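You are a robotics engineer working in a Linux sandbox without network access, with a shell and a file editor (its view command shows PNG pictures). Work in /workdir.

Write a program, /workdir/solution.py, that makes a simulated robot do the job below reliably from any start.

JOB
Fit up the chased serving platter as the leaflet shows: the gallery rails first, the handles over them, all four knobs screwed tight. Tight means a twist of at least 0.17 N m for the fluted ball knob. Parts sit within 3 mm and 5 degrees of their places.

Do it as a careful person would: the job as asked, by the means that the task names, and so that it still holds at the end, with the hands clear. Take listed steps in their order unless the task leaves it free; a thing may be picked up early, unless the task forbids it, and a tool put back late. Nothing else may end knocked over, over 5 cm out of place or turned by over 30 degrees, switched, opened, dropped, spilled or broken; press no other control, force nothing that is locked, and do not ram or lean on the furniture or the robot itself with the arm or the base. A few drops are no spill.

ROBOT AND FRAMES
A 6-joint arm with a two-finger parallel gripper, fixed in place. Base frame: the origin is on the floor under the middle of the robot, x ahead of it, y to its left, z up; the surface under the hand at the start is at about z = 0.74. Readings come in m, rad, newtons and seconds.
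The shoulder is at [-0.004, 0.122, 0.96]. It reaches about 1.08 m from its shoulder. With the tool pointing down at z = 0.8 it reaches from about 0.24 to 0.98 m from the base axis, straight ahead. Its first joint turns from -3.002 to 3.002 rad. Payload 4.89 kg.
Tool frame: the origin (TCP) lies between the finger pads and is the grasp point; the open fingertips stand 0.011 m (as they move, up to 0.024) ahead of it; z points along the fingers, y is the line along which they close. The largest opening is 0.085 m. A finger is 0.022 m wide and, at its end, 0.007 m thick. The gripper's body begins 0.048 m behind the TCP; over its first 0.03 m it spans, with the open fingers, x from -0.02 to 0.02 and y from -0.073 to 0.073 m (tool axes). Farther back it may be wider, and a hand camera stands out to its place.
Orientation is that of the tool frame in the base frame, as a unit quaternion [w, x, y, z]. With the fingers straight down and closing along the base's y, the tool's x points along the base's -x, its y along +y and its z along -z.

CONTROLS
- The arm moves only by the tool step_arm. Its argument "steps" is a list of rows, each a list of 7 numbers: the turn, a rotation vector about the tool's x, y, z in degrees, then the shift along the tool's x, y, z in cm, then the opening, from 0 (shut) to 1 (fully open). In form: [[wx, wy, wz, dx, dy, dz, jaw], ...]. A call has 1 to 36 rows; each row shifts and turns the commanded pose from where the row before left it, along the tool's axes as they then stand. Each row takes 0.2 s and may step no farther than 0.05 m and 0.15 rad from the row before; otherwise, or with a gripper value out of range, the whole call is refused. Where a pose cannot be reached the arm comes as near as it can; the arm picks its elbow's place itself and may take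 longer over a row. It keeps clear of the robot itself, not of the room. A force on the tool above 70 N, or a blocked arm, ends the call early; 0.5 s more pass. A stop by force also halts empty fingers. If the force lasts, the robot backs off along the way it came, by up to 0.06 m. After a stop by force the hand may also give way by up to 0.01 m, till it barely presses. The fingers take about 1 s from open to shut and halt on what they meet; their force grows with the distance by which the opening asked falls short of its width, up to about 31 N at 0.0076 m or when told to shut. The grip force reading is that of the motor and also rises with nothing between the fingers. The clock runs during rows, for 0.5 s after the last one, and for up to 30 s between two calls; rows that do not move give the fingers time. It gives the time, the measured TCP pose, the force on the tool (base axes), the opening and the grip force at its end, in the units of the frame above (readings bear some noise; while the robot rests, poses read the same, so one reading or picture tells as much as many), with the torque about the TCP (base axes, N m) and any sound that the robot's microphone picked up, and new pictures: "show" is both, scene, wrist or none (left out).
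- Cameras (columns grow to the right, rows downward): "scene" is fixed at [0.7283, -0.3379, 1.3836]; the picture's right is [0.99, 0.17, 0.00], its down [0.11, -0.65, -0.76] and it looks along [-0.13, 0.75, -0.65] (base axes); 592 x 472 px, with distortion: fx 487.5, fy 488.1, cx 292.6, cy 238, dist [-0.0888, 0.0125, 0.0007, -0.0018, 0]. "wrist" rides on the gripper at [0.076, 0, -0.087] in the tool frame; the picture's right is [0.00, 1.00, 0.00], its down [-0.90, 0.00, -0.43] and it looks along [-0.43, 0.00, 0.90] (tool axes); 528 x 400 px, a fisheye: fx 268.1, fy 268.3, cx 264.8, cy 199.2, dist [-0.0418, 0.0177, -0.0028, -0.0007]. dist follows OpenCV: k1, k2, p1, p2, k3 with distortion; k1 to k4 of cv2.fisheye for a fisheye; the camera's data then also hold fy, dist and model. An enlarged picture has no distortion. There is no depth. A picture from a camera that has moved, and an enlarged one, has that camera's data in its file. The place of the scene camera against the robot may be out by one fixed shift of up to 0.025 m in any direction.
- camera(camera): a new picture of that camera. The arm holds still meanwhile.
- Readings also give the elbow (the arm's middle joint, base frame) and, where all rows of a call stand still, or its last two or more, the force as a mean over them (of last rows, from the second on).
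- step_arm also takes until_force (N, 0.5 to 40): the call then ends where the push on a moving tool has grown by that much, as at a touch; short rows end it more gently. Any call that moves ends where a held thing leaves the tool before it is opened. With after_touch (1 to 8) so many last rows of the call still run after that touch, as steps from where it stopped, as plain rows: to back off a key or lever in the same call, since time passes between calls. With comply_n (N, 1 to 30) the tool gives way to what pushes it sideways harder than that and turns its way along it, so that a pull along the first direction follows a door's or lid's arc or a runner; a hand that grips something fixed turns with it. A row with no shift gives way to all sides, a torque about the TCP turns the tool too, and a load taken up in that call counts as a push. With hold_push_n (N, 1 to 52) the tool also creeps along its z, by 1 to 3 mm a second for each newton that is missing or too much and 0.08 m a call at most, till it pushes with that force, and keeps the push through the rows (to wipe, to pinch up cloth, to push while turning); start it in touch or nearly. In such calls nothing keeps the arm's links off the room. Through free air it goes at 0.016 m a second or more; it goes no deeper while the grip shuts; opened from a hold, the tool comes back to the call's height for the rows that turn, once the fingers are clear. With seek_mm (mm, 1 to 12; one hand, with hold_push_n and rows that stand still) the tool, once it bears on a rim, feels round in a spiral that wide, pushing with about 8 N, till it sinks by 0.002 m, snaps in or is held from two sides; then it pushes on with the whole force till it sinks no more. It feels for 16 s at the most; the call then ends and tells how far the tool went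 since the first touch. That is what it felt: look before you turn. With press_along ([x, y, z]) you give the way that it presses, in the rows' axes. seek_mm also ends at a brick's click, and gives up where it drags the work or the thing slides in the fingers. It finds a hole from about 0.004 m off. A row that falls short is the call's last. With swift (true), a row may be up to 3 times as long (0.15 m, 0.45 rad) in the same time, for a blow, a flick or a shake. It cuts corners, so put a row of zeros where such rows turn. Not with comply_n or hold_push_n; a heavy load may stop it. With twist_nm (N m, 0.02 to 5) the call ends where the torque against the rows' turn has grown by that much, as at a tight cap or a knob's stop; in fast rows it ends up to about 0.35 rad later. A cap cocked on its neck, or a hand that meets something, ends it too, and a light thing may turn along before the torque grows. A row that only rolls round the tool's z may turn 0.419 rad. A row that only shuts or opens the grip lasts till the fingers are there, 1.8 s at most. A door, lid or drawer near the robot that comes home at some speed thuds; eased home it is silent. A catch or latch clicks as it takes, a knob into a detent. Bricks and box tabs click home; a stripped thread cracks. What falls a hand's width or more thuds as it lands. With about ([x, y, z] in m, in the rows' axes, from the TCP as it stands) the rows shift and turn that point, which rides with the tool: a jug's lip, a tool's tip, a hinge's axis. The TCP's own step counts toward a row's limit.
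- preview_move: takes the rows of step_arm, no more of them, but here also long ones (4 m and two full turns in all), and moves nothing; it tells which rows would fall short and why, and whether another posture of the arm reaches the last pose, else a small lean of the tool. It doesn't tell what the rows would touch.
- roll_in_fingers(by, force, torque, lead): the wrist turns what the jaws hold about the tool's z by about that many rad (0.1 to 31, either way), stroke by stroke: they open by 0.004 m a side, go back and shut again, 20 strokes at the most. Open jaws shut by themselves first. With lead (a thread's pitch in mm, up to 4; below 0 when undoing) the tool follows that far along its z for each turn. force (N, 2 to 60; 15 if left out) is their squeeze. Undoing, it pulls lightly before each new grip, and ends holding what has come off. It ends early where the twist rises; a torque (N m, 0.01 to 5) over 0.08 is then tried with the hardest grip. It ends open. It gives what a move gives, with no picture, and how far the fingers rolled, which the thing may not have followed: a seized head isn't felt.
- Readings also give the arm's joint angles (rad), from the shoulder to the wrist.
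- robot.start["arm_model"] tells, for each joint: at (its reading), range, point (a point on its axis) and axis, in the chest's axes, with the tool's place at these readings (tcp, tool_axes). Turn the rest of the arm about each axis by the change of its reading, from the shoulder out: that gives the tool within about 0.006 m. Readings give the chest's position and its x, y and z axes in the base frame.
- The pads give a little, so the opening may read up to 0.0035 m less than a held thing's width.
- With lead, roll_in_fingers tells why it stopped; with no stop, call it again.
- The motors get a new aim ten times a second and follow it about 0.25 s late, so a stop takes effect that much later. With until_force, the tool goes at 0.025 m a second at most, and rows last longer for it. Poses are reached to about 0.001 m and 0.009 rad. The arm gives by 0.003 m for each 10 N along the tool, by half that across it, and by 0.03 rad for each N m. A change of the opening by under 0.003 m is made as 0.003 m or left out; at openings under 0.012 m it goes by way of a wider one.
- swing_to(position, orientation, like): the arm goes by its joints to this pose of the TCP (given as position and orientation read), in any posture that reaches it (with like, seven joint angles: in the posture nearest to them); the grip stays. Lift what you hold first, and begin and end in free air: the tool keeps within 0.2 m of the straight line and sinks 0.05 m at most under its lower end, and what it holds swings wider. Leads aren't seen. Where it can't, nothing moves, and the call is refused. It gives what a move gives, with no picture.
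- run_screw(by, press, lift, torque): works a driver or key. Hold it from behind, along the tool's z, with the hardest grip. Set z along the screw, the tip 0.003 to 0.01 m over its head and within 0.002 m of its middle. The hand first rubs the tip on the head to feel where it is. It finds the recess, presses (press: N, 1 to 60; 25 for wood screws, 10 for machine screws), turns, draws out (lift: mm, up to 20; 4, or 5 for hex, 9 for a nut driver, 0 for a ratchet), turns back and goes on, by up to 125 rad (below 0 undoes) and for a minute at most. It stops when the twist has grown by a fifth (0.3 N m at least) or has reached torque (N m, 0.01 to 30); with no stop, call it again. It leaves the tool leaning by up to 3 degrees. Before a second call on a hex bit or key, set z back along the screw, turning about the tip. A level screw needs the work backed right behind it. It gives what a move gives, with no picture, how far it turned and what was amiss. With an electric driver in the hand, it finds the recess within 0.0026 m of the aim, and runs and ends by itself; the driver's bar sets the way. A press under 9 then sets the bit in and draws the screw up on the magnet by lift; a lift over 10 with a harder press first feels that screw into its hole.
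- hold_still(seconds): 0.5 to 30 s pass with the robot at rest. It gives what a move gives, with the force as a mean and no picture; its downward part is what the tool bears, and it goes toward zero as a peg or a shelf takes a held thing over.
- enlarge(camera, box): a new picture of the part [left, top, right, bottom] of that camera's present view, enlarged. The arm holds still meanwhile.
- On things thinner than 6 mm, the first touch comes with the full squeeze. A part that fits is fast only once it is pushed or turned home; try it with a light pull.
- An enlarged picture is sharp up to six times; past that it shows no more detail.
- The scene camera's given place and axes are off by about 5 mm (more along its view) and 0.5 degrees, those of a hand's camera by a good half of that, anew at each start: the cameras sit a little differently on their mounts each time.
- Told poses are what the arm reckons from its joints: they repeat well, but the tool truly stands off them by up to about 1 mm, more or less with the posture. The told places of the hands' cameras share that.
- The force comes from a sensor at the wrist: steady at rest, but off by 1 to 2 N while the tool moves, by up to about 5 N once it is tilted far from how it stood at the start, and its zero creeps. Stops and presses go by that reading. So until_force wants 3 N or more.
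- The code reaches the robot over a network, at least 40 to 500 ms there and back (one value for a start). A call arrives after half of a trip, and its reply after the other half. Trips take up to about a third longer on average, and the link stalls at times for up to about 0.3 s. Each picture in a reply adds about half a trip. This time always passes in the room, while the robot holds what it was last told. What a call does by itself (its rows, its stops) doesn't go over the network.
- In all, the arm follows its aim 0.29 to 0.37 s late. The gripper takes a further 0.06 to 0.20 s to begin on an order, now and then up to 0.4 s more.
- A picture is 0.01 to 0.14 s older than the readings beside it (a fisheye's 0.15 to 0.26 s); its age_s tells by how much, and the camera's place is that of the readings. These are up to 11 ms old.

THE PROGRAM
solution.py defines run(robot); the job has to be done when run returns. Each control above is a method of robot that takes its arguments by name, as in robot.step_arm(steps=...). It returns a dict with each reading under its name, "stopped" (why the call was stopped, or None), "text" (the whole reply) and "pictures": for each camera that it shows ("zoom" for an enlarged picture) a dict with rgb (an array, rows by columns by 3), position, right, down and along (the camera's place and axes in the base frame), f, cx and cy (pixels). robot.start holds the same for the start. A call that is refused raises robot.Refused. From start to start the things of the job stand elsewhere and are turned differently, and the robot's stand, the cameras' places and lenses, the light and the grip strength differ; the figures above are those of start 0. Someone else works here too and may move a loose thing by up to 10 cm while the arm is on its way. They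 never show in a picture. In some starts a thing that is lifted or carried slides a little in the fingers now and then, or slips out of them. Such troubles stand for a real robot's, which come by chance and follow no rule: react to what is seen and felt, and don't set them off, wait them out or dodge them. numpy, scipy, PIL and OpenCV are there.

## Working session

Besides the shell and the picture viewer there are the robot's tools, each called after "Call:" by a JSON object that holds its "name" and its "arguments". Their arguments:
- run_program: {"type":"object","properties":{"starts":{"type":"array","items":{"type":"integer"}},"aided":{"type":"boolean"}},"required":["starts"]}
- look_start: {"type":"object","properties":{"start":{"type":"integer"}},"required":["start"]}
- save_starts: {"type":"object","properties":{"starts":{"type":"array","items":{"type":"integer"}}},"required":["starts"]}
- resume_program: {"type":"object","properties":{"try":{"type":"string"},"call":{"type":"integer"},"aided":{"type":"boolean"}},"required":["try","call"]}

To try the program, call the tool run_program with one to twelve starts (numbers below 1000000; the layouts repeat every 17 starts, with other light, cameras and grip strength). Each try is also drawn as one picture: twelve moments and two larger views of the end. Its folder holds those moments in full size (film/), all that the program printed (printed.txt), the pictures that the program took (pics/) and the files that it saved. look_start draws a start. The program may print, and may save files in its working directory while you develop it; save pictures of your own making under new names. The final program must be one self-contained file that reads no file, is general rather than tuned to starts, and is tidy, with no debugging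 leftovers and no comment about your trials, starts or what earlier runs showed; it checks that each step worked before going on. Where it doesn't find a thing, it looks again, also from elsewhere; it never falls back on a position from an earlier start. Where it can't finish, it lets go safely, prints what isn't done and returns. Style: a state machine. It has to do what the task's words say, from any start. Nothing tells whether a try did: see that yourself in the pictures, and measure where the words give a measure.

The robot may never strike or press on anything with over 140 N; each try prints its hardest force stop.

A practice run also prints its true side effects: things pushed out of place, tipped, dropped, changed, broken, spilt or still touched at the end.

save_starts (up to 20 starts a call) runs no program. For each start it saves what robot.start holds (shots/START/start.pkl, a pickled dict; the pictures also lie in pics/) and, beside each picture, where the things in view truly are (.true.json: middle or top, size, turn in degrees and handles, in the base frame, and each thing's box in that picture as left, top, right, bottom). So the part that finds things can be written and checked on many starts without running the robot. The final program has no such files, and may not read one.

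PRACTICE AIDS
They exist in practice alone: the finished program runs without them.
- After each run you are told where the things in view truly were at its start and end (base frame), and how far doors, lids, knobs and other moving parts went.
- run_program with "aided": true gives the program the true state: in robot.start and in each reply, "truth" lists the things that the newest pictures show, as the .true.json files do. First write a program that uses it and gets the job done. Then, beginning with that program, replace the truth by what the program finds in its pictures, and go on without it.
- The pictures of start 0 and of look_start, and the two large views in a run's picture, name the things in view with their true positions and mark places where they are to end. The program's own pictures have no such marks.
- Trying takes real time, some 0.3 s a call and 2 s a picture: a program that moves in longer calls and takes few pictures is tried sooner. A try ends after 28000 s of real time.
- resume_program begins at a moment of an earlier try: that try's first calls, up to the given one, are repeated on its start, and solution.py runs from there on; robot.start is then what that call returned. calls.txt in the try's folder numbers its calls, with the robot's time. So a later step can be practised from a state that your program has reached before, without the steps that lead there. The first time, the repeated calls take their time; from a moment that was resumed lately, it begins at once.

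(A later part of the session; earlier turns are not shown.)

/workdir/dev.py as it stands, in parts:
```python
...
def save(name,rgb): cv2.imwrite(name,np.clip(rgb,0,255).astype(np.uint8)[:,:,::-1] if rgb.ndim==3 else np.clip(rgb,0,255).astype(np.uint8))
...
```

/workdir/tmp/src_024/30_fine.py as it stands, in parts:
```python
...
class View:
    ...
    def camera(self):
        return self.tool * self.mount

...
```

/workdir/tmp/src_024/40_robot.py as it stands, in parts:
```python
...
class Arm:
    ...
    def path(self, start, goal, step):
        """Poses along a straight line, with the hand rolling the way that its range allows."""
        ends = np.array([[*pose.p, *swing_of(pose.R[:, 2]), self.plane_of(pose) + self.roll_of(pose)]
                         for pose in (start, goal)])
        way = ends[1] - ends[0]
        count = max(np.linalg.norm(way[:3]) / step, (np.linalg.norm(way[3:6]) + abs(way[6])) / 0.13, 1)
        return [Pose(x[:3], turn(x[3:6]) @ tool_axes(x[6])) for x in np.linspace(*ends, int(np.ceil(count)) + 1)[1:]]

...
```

```bash
cd /workdir; ls runs/024_start405/pics | sed -n 1,20p; ls runs/024_start405/film; awk '{print $4}' runs/024_start405/calls.txt | uniq -c | wc -l; grep -n roll_in runs/024_start405/calls.txt; tail -5 runs/024_start405/calls.txt; cat runs/024_start405/pics/$(ls runs/024_start405/pics | grep json | sed -n 100p)
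```

```text
000_scene.json
000_scene.png
000_wrist.json
000_wrist.png
006_zoom.json
006_zoom.png
008_zoom.json
008_zoom.png
011_zoom.json
011_zoom.png
013_zoom.json
013_zoom.png
016_zoom.json
016_zoom.png
018_zoom.json
018_zoom.png
021_zoom.json
021_zoom.png
023_zoom.json
023_zoom.png
00_0s.png
01_75s.png
02_130s.png
03_183s.png
04_286s.png
05_499s.png
06_839s.png
07_1123s.png
08_1420s.png
09_1698s.png
10_2110s.png
11_2593s.png
617
258:258 455.3 s roll_in_fingers
260:260 499.1 s roll_in_fingers
262:262 543.4 s roll_in_fingers
264:264 588.0 s roll_in_fingers
266:266 632.1 s roll_in_fingers
268:268 660.7 s roll_in_fingers
448:448 1033.2 s roll_in_fingers
450:450 1077.5 s roll_in_fingers
453:453 1123.2 s roll_in_fingers
455:455 1167.3 s roll_in_fingers
458:458 1212.4 s roll_in_fingers
460:460 1242.2 s roll_in_fingers
599:599 1516.9 s roll_in_fingers
601:601 1561.2 s roll_in_fingers
605:605 1608.0 s roll_in_fingers
608:608 1653.5 s roll_in_fingers
610:610 1698.3 s roll_in_fingers
612:612 1727.1 s roll_in_fingers
1047 2589.0 s enlarge
1048 2589.4 s enlarge
1049 2589.8 s enlarge
1050 2590.1 s enlarge
1051 2593.3 s step_arm
{"position": [0.204, 0.6774, 1.0796], "right": [-0.6686, 0.7436, 0.0016], "down": [0.6714, 0.6027, 0.4313], "along": [0.3198, 0.2894, -0.9022], "f": 383.6, "cx": 260.7, "cy": 425.0, "age_s": 0.2}
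```

```bash
cd /workdir; cat src/40_robot.py
```

```text
# ---------------------------------------------------------------- the robot

MAX_OPENING = 0.085
FINGERTIP = 0.024               # ahead of the TCP, with the fingers shut
HAND_LENGTH = 0.242             # from the wrist's middle to the TCP
WRIST_LINK = 0.0997
SIDE_OFFSET = 0.133             # of the wrist from the arm's plane
STRETCH = (0.30, 0.812)         # how near and how far the wrist may be from the shoulder
ROLL_LIMIT = 2.85
HEADROOM = 0.095                # nothing on the board stands higher than this
LEAFLET_SLOPE = 0.45            # how far the leaflet leans back for its height, at the least


class Trouble(Exception):
    """A step did not work out."""


def swing_of(z):
    """The shortest turn that takes straight down to z, as a rotation vector."""
    return unit(np.cross(-UP, z) + 1e-12) * angle_between(-UP, z)


class Arm:
    """Moves the tool and keeps the newest reading."""

    def __init__(self, robot):
        self.robot = robot
        self.shoulder = np.add(robot.start["chest position"], robot.start["arm_model"]["point"][0])
        self.opening = min(robot.start["width"], MAX_OPENING)
        self.take(robot.start)

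    def take(self, reading, aim=None):
        """Note a reading. The next rows count from aim if the tool is there, else from where it is."""
        self.reading = reading
        self.pose = Pose(np.array(reading["position"]), Rotation.from_quat(np.roll(reading["orientation"], -1)).as_matrix())
        self.aim = aim if aim and not reading["stopped"] and self.pose.near(aim, 0.0012, 0.009) else self.pose

    def plane_of(self, tool):
        """The bearing of the arm's plane for a pose of the tool."""
        wrist = tool.p - HAND_LENGTH * tool.R[:, 2] - self.shoulder
        return bearing(wrist) - np.arcsin(min(1.0, SIDE_OFFSET / np.hypot(*wrist[:2])))

    def wrist_of(self, tool):
        """The wrist's three joints for a pose of the tool, from the hand to the forearm."""
        side = heading(self.plane_of(tool) + np.pi / 2)
        links = [HAND_LENGTH * tool.R[:, 2], WRIST_LINK * unit(np.cross(tool.R[:, 2], side)), SIDE_OFFSET * side]
        return tool.p - np.cumsum(links, axis=0)

    def roll_of(self, tool):
        """How far the hand is rolled from the middle of its range."""
        upright = turn(-swing_of(tool.R[:, 2])) @ tool.R
        return wrap(bearing(-upright[:, 0]) - self.plane_of(tool))

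    def reaches(self, tool):
        stretch = np.linalg.norm(self.wrist_of(tool)[-1] - self.shoulder)
        return STRETCH[0] < stretch < STRETCH[1] and abs(self.roll_of(tool)) < ROLL_LIMIT

    def path(self, start, goal, step):
        """Poses along a straight line, with the hand rolling the way that its range allows."""
        ends = np.array([[*pose.p, *swing_of(pose.R[:, 2]), self.plane_of(pose) + self.roll_of(pose)]
                         for pose in (start, goal)])
        way = ends[1] - ends[0]
        count = max(np.linalg.norm(way[:3]) / step, (np.linalg.norm(way[3:6]) + abs(way[6])) / 0.13, 1)
        return [Pose(x[:3], turn(x[3:6]) @ tool_axes(x[6])) for x in np.linspace(*ends, int(np.ceil(count)) + 1)[1:]]

    def drive(self, goals, step, **options):
        """Run through the goals. False if a force or a limit of the arm ended the move."""
        poses = [self.aim]
        for goal in goals:
            poses += self.path(poses[-1], goal, step)
        rows = [[*np.degrees(rotvec_of(a.R.T @ b.R)), *100 * a.local(b.p), self.opening / MAX_OPENING]
                for a, b in zip(poses, poses[1:])]
        for first in range(0, len(rows), 36):
            steps = np.array(rows[first:first + 36]).tolist()
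            aim = poses[first + len(steps)]
            self.take(self.robot.step_arm(steps=steps, **options), aim)
            if "left the tool" in (self.reading["stopped"] or ""):
                raise Trouble("a part slipped out of the fingers")
            if self.reading["stopped"] or not self.pose.near(aim, 0.006, 0.05):
                return False
        return True

    def move(self, *goals, step=0.035):
        """Go through free air, and come to rest."""
        if not self.drive([*goals, goals[-1]], step):
            raise Trouble(self.reading["stopped"] or "the arm fell short of its goal")

    def settle(self, goal):
        """Go to a pose as exactly as the arm can."""
        for _ in range(3):
            self.move(goal, step=0.015)
            if self.aim is not self.pose:
                return

    def feel(self, goal, force, step=0.004):
        """Go slowly toward the goal. True if the tool touched something on the way."""
        return not self.drive([goal], step, until_force=force)

    def touch(self, goal, force):
        """Like feel, but a stop only counts when it comes twice at the same place, as the force reads unevenly."""
        stop = None
        for _ in range(8):
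            if not self.feel(goal, force):
                return False
            if stop and self.pose.near(stop, 0.001, 0.02):
                break
            stop = self.pose
        return True

    def nudge(self, by):
        """Shift the tool a little and let it rest. Gives the force on it then."""
        if not self.drive([self.aim.shifted(by)] * 4, 1.0):
            raise Trouble(self.reading["stopped"] or "the arm fell short of its goal")
        return np.array(self.reading["mean force"])

    def roll(self, **options):
        """Turn what is between the fingers, stroke by stroke. Gives how far, and why it stopped early."""
        self.take(self.robot.roll_in_fingers(**options))
        self.opening = self.reading["width"]
        return abs(float(self.reading["fingers rolled"])), self.reading["stopped"] or ""

    def grip(self, opening):
        """Open or shut the fingers. Gives the width at which they end."""
        self.opening = opening
        self.drive([self.aim], 1.0)
        return self.reading["width"]


class Camera:
    """Takes enlarged pictures with the hand camera."""

    def __init__(self, robot, arm):
        self.robot, self.arm, self.mount = robot, arm, CAMERA
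        self.lens = robot.start["pictures"]["wrist"]

    def look(self, point, half):
        """A view of all that lies within about half of the point."""
        lens, local = self.lens, (self.arm.pose * self.mount).local(point)
        off = angle_between(local, UP)
        pixel = unit(local[:2]) * lens["f"] * off * np.polyval([*lens["dist"][::-1], 1], off ** 2) + [lens["cx"], lens["cy"]]
        size = np.array(lens["rgb"].shape[1::-1])
        half = np.clip(lens["f"] * np.arctan(half / np.linalg.norm(local)), 44, size.min() / 2)
        pixel = np.clip(pixel, half, size - half)
        reply = self.robot.enlarge(camera="wrist", box=[int(c) for c in (*pixel - half, *pixel + half)])
        return View.of(reply["pictures"]["zoom"], self.mount, self.arm.reading["clock"])


def hand_boxes(opening):
    """The fingers, their links, the hand and its camera as boxes in the tool's axes: lower and upper corners."""
    half = opening / 2
    boxes = [([-0.011, half, 0.0], [0.011, half + 0.008, FINGERTIP]),
             ([-0.011, half, -0.02], [0.011, half + 0.02, 0.002]),
             ([-0.02, half, -0.045], [0.02, half + 0.04, -0.02]),
             ([-0.03, 0.0, -0.09], [0.03, 0.07, -0.045]),
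             ([-0.05, 0.0, -0.3], [0.05, 0.05, -0.09]),
             ([0.04, 0.0, -0.12], [0.105, 0.02, -0.07])]
    return np.array(boxes).transpose(1, 0, 2)


def hand_corners(opening):
    lower, upper = hand_boxes(opening)
    return np.vstack([np.column_stack([x[:, 0], side * upper[:, 1], z[:, 2]])
                      for x in (lower, upper) for side in (-1, 1) for z in (lower, upper)])


def clearance(tool, opening, obstacles):
    """How far the hand keeps from the obstacles' points."""
    local = tool.local(obstacles)[:, None]
    local[..., 1] = np.abs(local[..., 1])
    lower, upper = hand_boxes(opening)
    return float(np.linalg.norm(np.maximum(0, np.maximum(lower - local, local - upper)), axis=-1).min())


class Bench:
    """The felt board, and the room about it in which the arm works. Its x points away from the robot."""

    def __init__(self, arm, board):
        self.arm, self.board = arm, board
        self.back = BOARD_SIZE[0] / 2 + 0.04        # the leaflet's foot lies no nearer than this

    @property
    def yaw(self):
        return bearing(self.board.R[:, 0])

    def make_room(self, points):
        """Things stand at these points, so the leaflet begins behind them."""
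        self.back = max(self.back, self.board.local(points)[:, 0].max() + 0.015)

    def allows(self, tool, opening=None):
        """Whether the arm reaches the pose with its hand and wrist clear of the table, the leaflet and the walls."""
        wrist = self.board.local(self.arm.wrist_of(tool))
        hand = self.board.local(tool.at(hand_corners(opening or self.arm.opening)))
        return (self.arm.reaches(tool) and np.abs(wrist[:, 1]).max() < BOARD_SIZE[1] / 2 + 0.05
                and wrist[:, 2].min() > 0.12 and np.all(wrist[:, 0] < 0.08 + 0.6 * wrist[:, 2])
                and np.all(hand[:, 0] < self.back + LEAFLET_SLOPE * (hand[:, 2] + BOARD_THICK)))

    def leaned(self, tool, pivot, opening=None):
        """The tool's pose, swung about the pivot by as little as it takes to be allowed. None if nothing does."""
        outward = unit((pivot - self.arm.shoulder) * [1, 1, 0])
        endward = self.board.R[:, 1] * np.sign(self.board.local(pivot)[1])
        for lean in np.arange(0, 0.65, 0.03):
            for way in (outward, unit(outward + endward), endward, self.board.R[:, 0]):
                swung = tool.swung(lean * np.cross(way, UP), pivot)
                if self.allows(swung, opening):
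                    return swung
        return None

    def easy_yaw(self, yaw, point):
        """Of a yaw and its opposite, the one that rolls the hand less at that point."""
        plane = self.arm.plane_of(Pose(point, tool_axes(0)))
        return plane + wrap(yaw - plane, np.pi)

    def above(self, tool, hang=FINGERTIP):
        """The pose over this one at which all that reaches hang below the TCP clears the things on the board."""
        raised = tool.shifted(UP * max(0.0, self.board.p[2] + HEADROOM + hang - tool.p[2]))
        return self.leaned(raised, raised.p) or raised

    def travel(self, goal, hang=FINGERTIP, bulky=False):
        """Go up and across to the pose above the goal. A bulky load is turned over the middle of the board."""
        way = [self.above(self.arm.aim, hang), self.above(goal, hang)]
        if bulky:
            between = self.arm.path(*way, 0.01)
            middle = between[len(between) // 2]
            way.insert(1, middle.shifted(-self.board.R[:, 0] * max(0.0, self.board.local(middle.p)[0])))
        self.arm.move(*way)

    def stand(self, target, yaw, height, back, side=0.0, orbit=0.0):
        """Bring the camera to a place from which it sees the target, behind and beside it as seen along yaw."""
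        axes = tool_axes(yaw)
        eye = target + height * UP - back * heading(yaw) + side * heading(yaw + np.pi / 2)
        tool = self.leaned(Pose(eye - axes @ CAMERA.p, axes).swung(orbit * heading(yaw), target), target)
        if tool:
            self.travel(tool)
        return tool is not None
```

```bash
cd /workdir; cat > tmp/mz.py <<'E'
import sys, glob, json, os
from PIL import Image, ImageDraw
run, a, b = sys.argv[1], int(sys.argv[2]), int(sys.argv[3])
cols = int(sys.argv[4]) if len(sys.argv)>4 else 8
S = int(sys.argv[5]) if len(sys.argv)>5 else 200
T = {int(l.split()[0]): l.split()[1] for l in open(f"runs/{run}/calls.txt") if l.split()[0].isdigit()}
fs = [f for f in sorted(glob.glob(f"runs/{run}/pics/*_zoom.png"), key=lambda f:int(os.path.basename(f).split('_')[0])) if a <= int(os.path.basename(f).split('_')[0]) <= b]
rows = (len(fs)+cols-1)//cols
M = Image.new("RGB", (cols*S, rows*S))
for i,f in enumerate(fs):
    n = int(os.path.basename(f).split('_')[0])
    im = Image.open(f).convert("RGB").resize((S,S))
    j = json.load(open(f[:-4]+".json"))
    d = ImageDraw.Draw(im); d.text((2,2), f"{n} {T.get(n)}s", fill=(255,255,0)); d.text((2,S-12), str([round(x,3) for x in j['position']]), fill=(255,255,0))
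    M.paste(im, ((i%cols)*S, (i//cols)*S))
M.save("tmp/mz.png"); print(len(fs), M.size)
E
python3 tmp/mz.py 024_start405 268 448 8 200
```

```text
59 (1600, 1600)
```

View /workdir/tmp/mz.png

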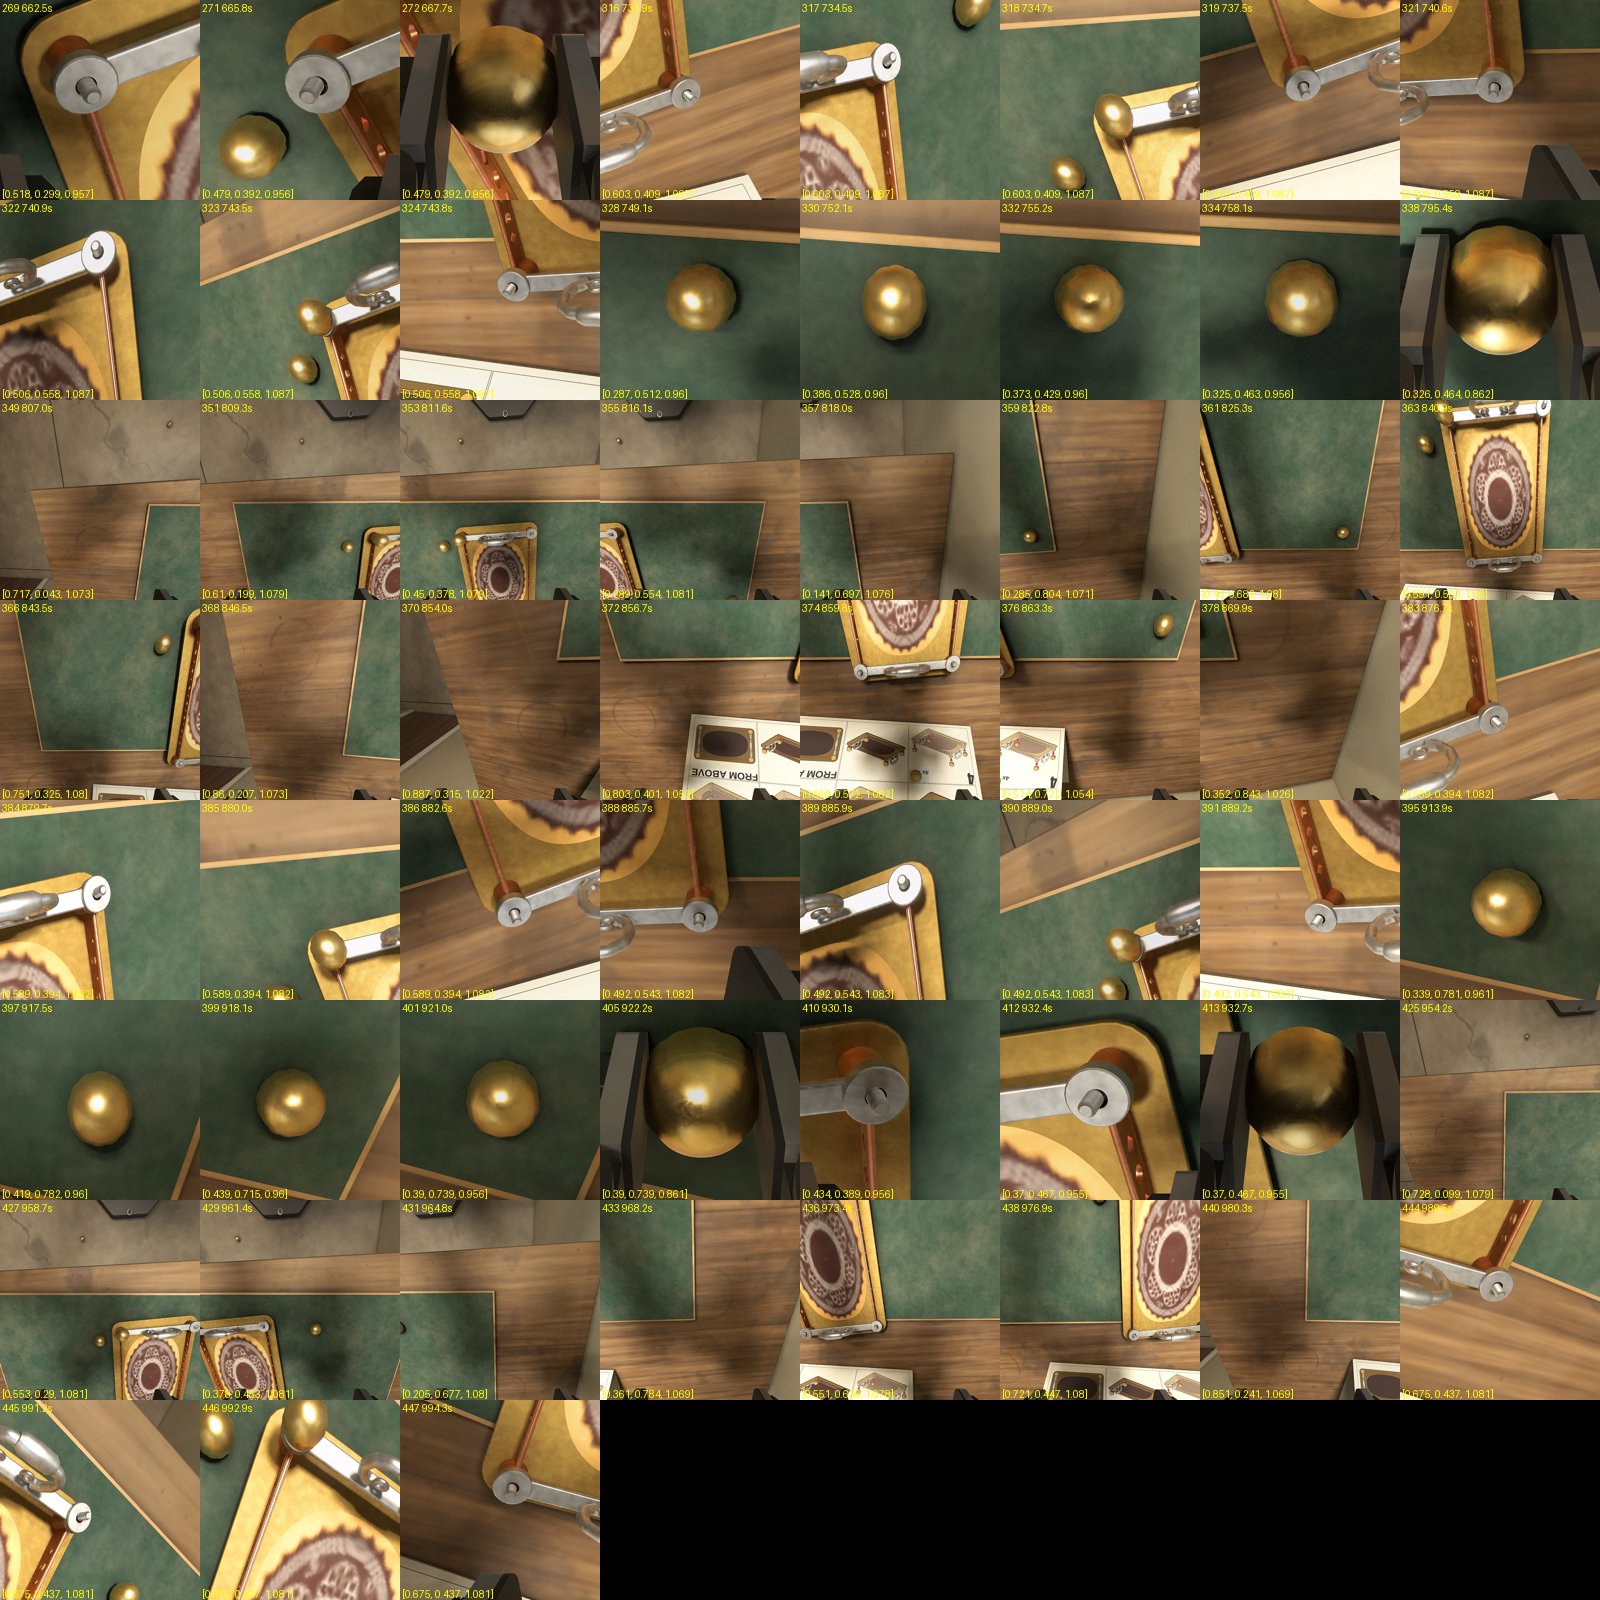

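```bash
cd /workdir; sed -n 283,312p runs/024_start405/calls.txt | tr '\n' ';'; echo; cat runs/024_start405/pics/338_zoom.json; echo; cat runs/024_start405/pics/334_zoom.json; echo; cat rec.py; cat build.py
```

```text
283 677.6 s step_arm;284 678.8 s step_arm;285 681.7 s step_arm;286 682.0 s enlarge;287 684.0 s step_arm;288 684.2 s enlarge;289 686.2 s step_arm;290 686.5 s enlarge;291 690.7 s step_arm;292 691.0 s enlarge;293 692.6 s step_arm;294 695.9 s step_arm;295 697.6 s step_arm;296 697.9 s enlarge;297 700.1 s step_arm;298 702.5 s step_arm;299 704.5 s step_arm;300 705.6 s step_arm;301 707.0 s step_arm;302 708.9 s step_arm;303 710.4 s step_arm;304 712.5 s step_arm;305 716.7 s step_arm;306 716.9 s enlarge;307 719.5 s step_arm;308 719.8 s enlarge;309 722.6 s step_arm;310 722.8 s enlarge;311 725.6 s step_arm;312 725.9 s enlarge;
{"position": [0.3256, 0.4638, 0.8615], "right": [-0.709, 0.7052, -0.0029], "down": [0.6352, 0.6405, 0.4317], "along": [0.3063, 0.3042, -0.902], "f": 1478.0, "cx": 244.2, "cy": -92.8, "age_s": 0.211}
{"position": [0.325, 0.4634, 0.9563], "right": [-0.709, 0.7052, -0.003], "down": [0.6352, 0.6405, 0.4316], "along": [0.3063, 0.3042, -0.902], "f": 1561.2, "cx": 250.1, "cy": 362.4, "age_s": 0.211}
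import pickle, traceback
np.set_printoptions(precision=4,suppress=True,linewidth=200)
class Rec:
    def __init__(s,r): s.r=r; s.start=r.start; s.Refused=r.Refused; s.log=[('start',{},s.strip(r.start))]
    def strip(s,d): return dict(d,pictures={c:{k:v for k,v in p.items() if k!='rgb'} for c,p in (d.get('pictures') or {}).items()})
    def __getattr__(s,n):
        def f(**k):
            r=getattr(s.r,n)(**k); s.log.append((n,k,s.strip(r))); return r
        return f
_run=run
def run(robot):
    r=Rec(robot)
    try: _run(r)
    except Exception: print(traceback.format_exc()[-900:])
    finally: pickle.dump(r.log,open('log.pkl','wb'))
_T=open('trace.txt','w')
def trace(*a):
    print(*[x.round(4) if isinstance(x,np.ndarray) and np.abs(x).max()<1.3 and x.shape==(3,) and x[2]>0.7 else x.round(2) if isinstance(x,np.ndarray) else round(float(x),4) if isinstance(x,float) else x for x in a],file=_T,flush=True)
LIMIT=3300
import glob,sys
s=''.join(open(f).read() for f in sorted(glob.glob('/workdir/src/*.py')))
if len(sys.argv)==1:
    s=''.join(l for l in s.splitlines(True) if not l.rstrip().endswith('#dbg'))
for t in sys.argv[1:]: s+='\n\n'+open(t).read()
open('/workdir/solution.py','w').write(s)
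compile(s,'solution.py','exec'); print(len(s.splitlines()),'lines')
```

```bash
cd /workdir; cat > solution.py <<'E'
import numpy as np
def run(robot):
    r = robot.start
    print(r["text"][:900])
    for k in range(6):
        r = robot.camera(camera="scene" if k % 2 == 0 else "wrist")
        print(r["clock"], [(t.get("name"), t.get("middle") or t.get("top")) for t in r.get("truth", []) if "nut" in str(t.get("name"))])
E
cat shots/$(ls shots | head -1)/pics/*scene.true.json | head -40
```

```text
{"time_s": 0.0, "things": [{"name": "chased serving platter", "centre": [0.643, 0.383, 0.77], "size": [0.28, 0.18, 0.049], "yaw": 36.0, "tilt": 2, "foot_top_z": [0.74, 0.8], "box": [233, 179, 394, 276]}, {"name": "pierced gallery rail", "centre": [0.506, 0.436, 0.759], "size": [0.262, 0.018, 0.018], "yaw": 43.0, "tilt": 0, "foot_top_z": [0.75, 0.768], "box": [194, 180, 305, 231]}, {"name": "arched scroll handle", "centre": [0.462, 0.483, 0.775], "size": [0.022, 0.166, 0.05], "yaw": -47.0, "tilt": 0, "foot_top_z": [0.75, 0.8], "box": [202, 171, 271, 206]}, {"name": "pierced gallery rail", "centre": [0.63, 0.09, 0.759], "size": [0.262, 0.018, 0.018], "yaw": 135.0, "tilt": 0, "foot_top_z": [0.75, 0.768], "box": [233, 291, 335, 414]}, {"name": "arched scroll handle", "centre": [0.864, 0.148, 0.775], "size": [0.022, 0.166, 0.05], "yaw": -27.0, "tilt": 0, "foot_top_z": [0.75, 0.8], "box": [403, 304, 456, 377]}, {"name": "fluted ball knob", "centre": [0.289, 0.574, 0.752], "size": [0.025, 0.025, 0.024], "yaw": 3.0, "tilt": 85, "foot_top_z": [0.735, 0.769], "box": [172, 156, 183, 168]}, {"name": "fluted ball knob", "centre": [0.441, 0.609, 0.762], "size": [0.025, 0.025, 0.024], "yaw": 59.0, "tilt": 0, "foot_top_z": [0.75, 0.773], "box": [237, 152, 247, 163]}, {"name": "fluted ball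 knob", "centre": [0.769, 0.182, 0.762], "size": [0.025, 0.025, 0.024], "yaw": -48.0, "tilt": 0, "foot_top_z": [0.75, 0.773], "box": [365, 303, 380, 321]}, {"name": "fluted ball knob", "centre": [0.736, 0.113, 0.762], "size": [0.025, 0.025, 0.024], "yaw": -36.0, "tilt": 0, "foot_top_z": [0.75, 0.773], "box": [340, 334, 357, 353]}, {"name": "green felt board", "centre": [0.639, 0.293, 0.745], "size": [0.76, 0.3, 0.01], "yaw": -47.0, "tilt": 0, "foot_top_z": [0.74, 0.75], "box": [154, 150, 525, 482]}]}
```

Call:
{"name": "resume_program", "arguments": {"try": "024_start405", "call": 298, "aided": true}}

```text
start 405: the program crashed; ended at 703 s after 1 calls; force stops 0; side effects: st nut1 is still touched; picture: runs/025_start405/film.png
truly, at the start (base frame, m): chased serving platter middle [0.599, 0.513, 0.775], turned -134.0 degrees; pierced gallery rail middle [0.502, 0.657, 0.759], turned 45.0 degrees; arched scroll handle middle [0.325, 0.702, 0.775], turned 177.0 degrees; pierced gallery rail middle [0.518, 0.33, 0.759], turned 125.0 degrees; arched scroll handle middle [0.873, 0.31, 0.775], turned -55.0 degrees; fluted ball knob middle [0.426, 0.805, 0.762], turned -157.0 degrees; fluted ball knob middle [0.378, 0.517, 0.762], turned -19.0 degrees; fluted ball knob middle [0.621, 0.357, 0.762], turned -178.0 degrees; fluted ball knob middle [0.827, 0.183, 0.752], turned 113.0 degrees; green felt board middle [0.574, 0.487, 0.745], turned -48.0 degrees
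truly, at the end (base frame, m): chased serving platter middle [0.6, 0.513, 0.775], turned -134.0 degrees; pierced gallery rail middle [0.652, 0.463, 0.773], turned 46.0 degrees; arched scroll handle middle [0.516, 0.425, 0.807], turned 46.0 degrees; pierced gallery rail middle [0.548, 0.563, 0.773], turned -134.0 degrees; arched scroll handle middle [0.684, 0.601, 0.807], turned -134.0 degrees; fluted ball knob middle [0.427, 0.805, 0.762], turned -157.0 degrees; fluted ball knob middle [0.401, 0.5, 0.79], turned -19.0 degrees; fluted ball knob middle [0.621, 0.357, 0.762], turned -178.0 degrees; fluted ball knob middle [0.568, 0.375, 0.801], turned -146.0 degrees; green felt board middle [0.574, 0.487, 0.745], turned -48.0 degrees
clock: 702.5
position: [0.4021, 0.5009, 0.8031]
orientation: [0.001, -0.384, 0.924, -0.002]
ft_force: [-0.5, -0.9, -0.8]
moment: [0.12, -0.06, -0.01]
width: 0.0244
finger_force: 28.5
joint angles: [0.75, 0.538, 0.0, 1.829, 2.368, 1.574, -0.038]
elbow: [0.214, 0.1531, 1.325]
joints allow a turn about the tool's z of: [2.967, -2.967]
chest position: [-0.0001, -0.0, 0.96]
chest axes: [[1.0, 0.0, 0.0], [0.0, 1.0, 0.0], [0.0, 0.0, 1.0]]
Traceback (most recent call last):
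  File "solution.py", line 7, in run
    print(r["clock"], [(t.get("name"), t.get("middle") or t.get("top")) for t in r.get("truth", []) if "nut" in str(t.get("name"))])
          ~^^^^^^^^^
KeyError: 'clock'
```

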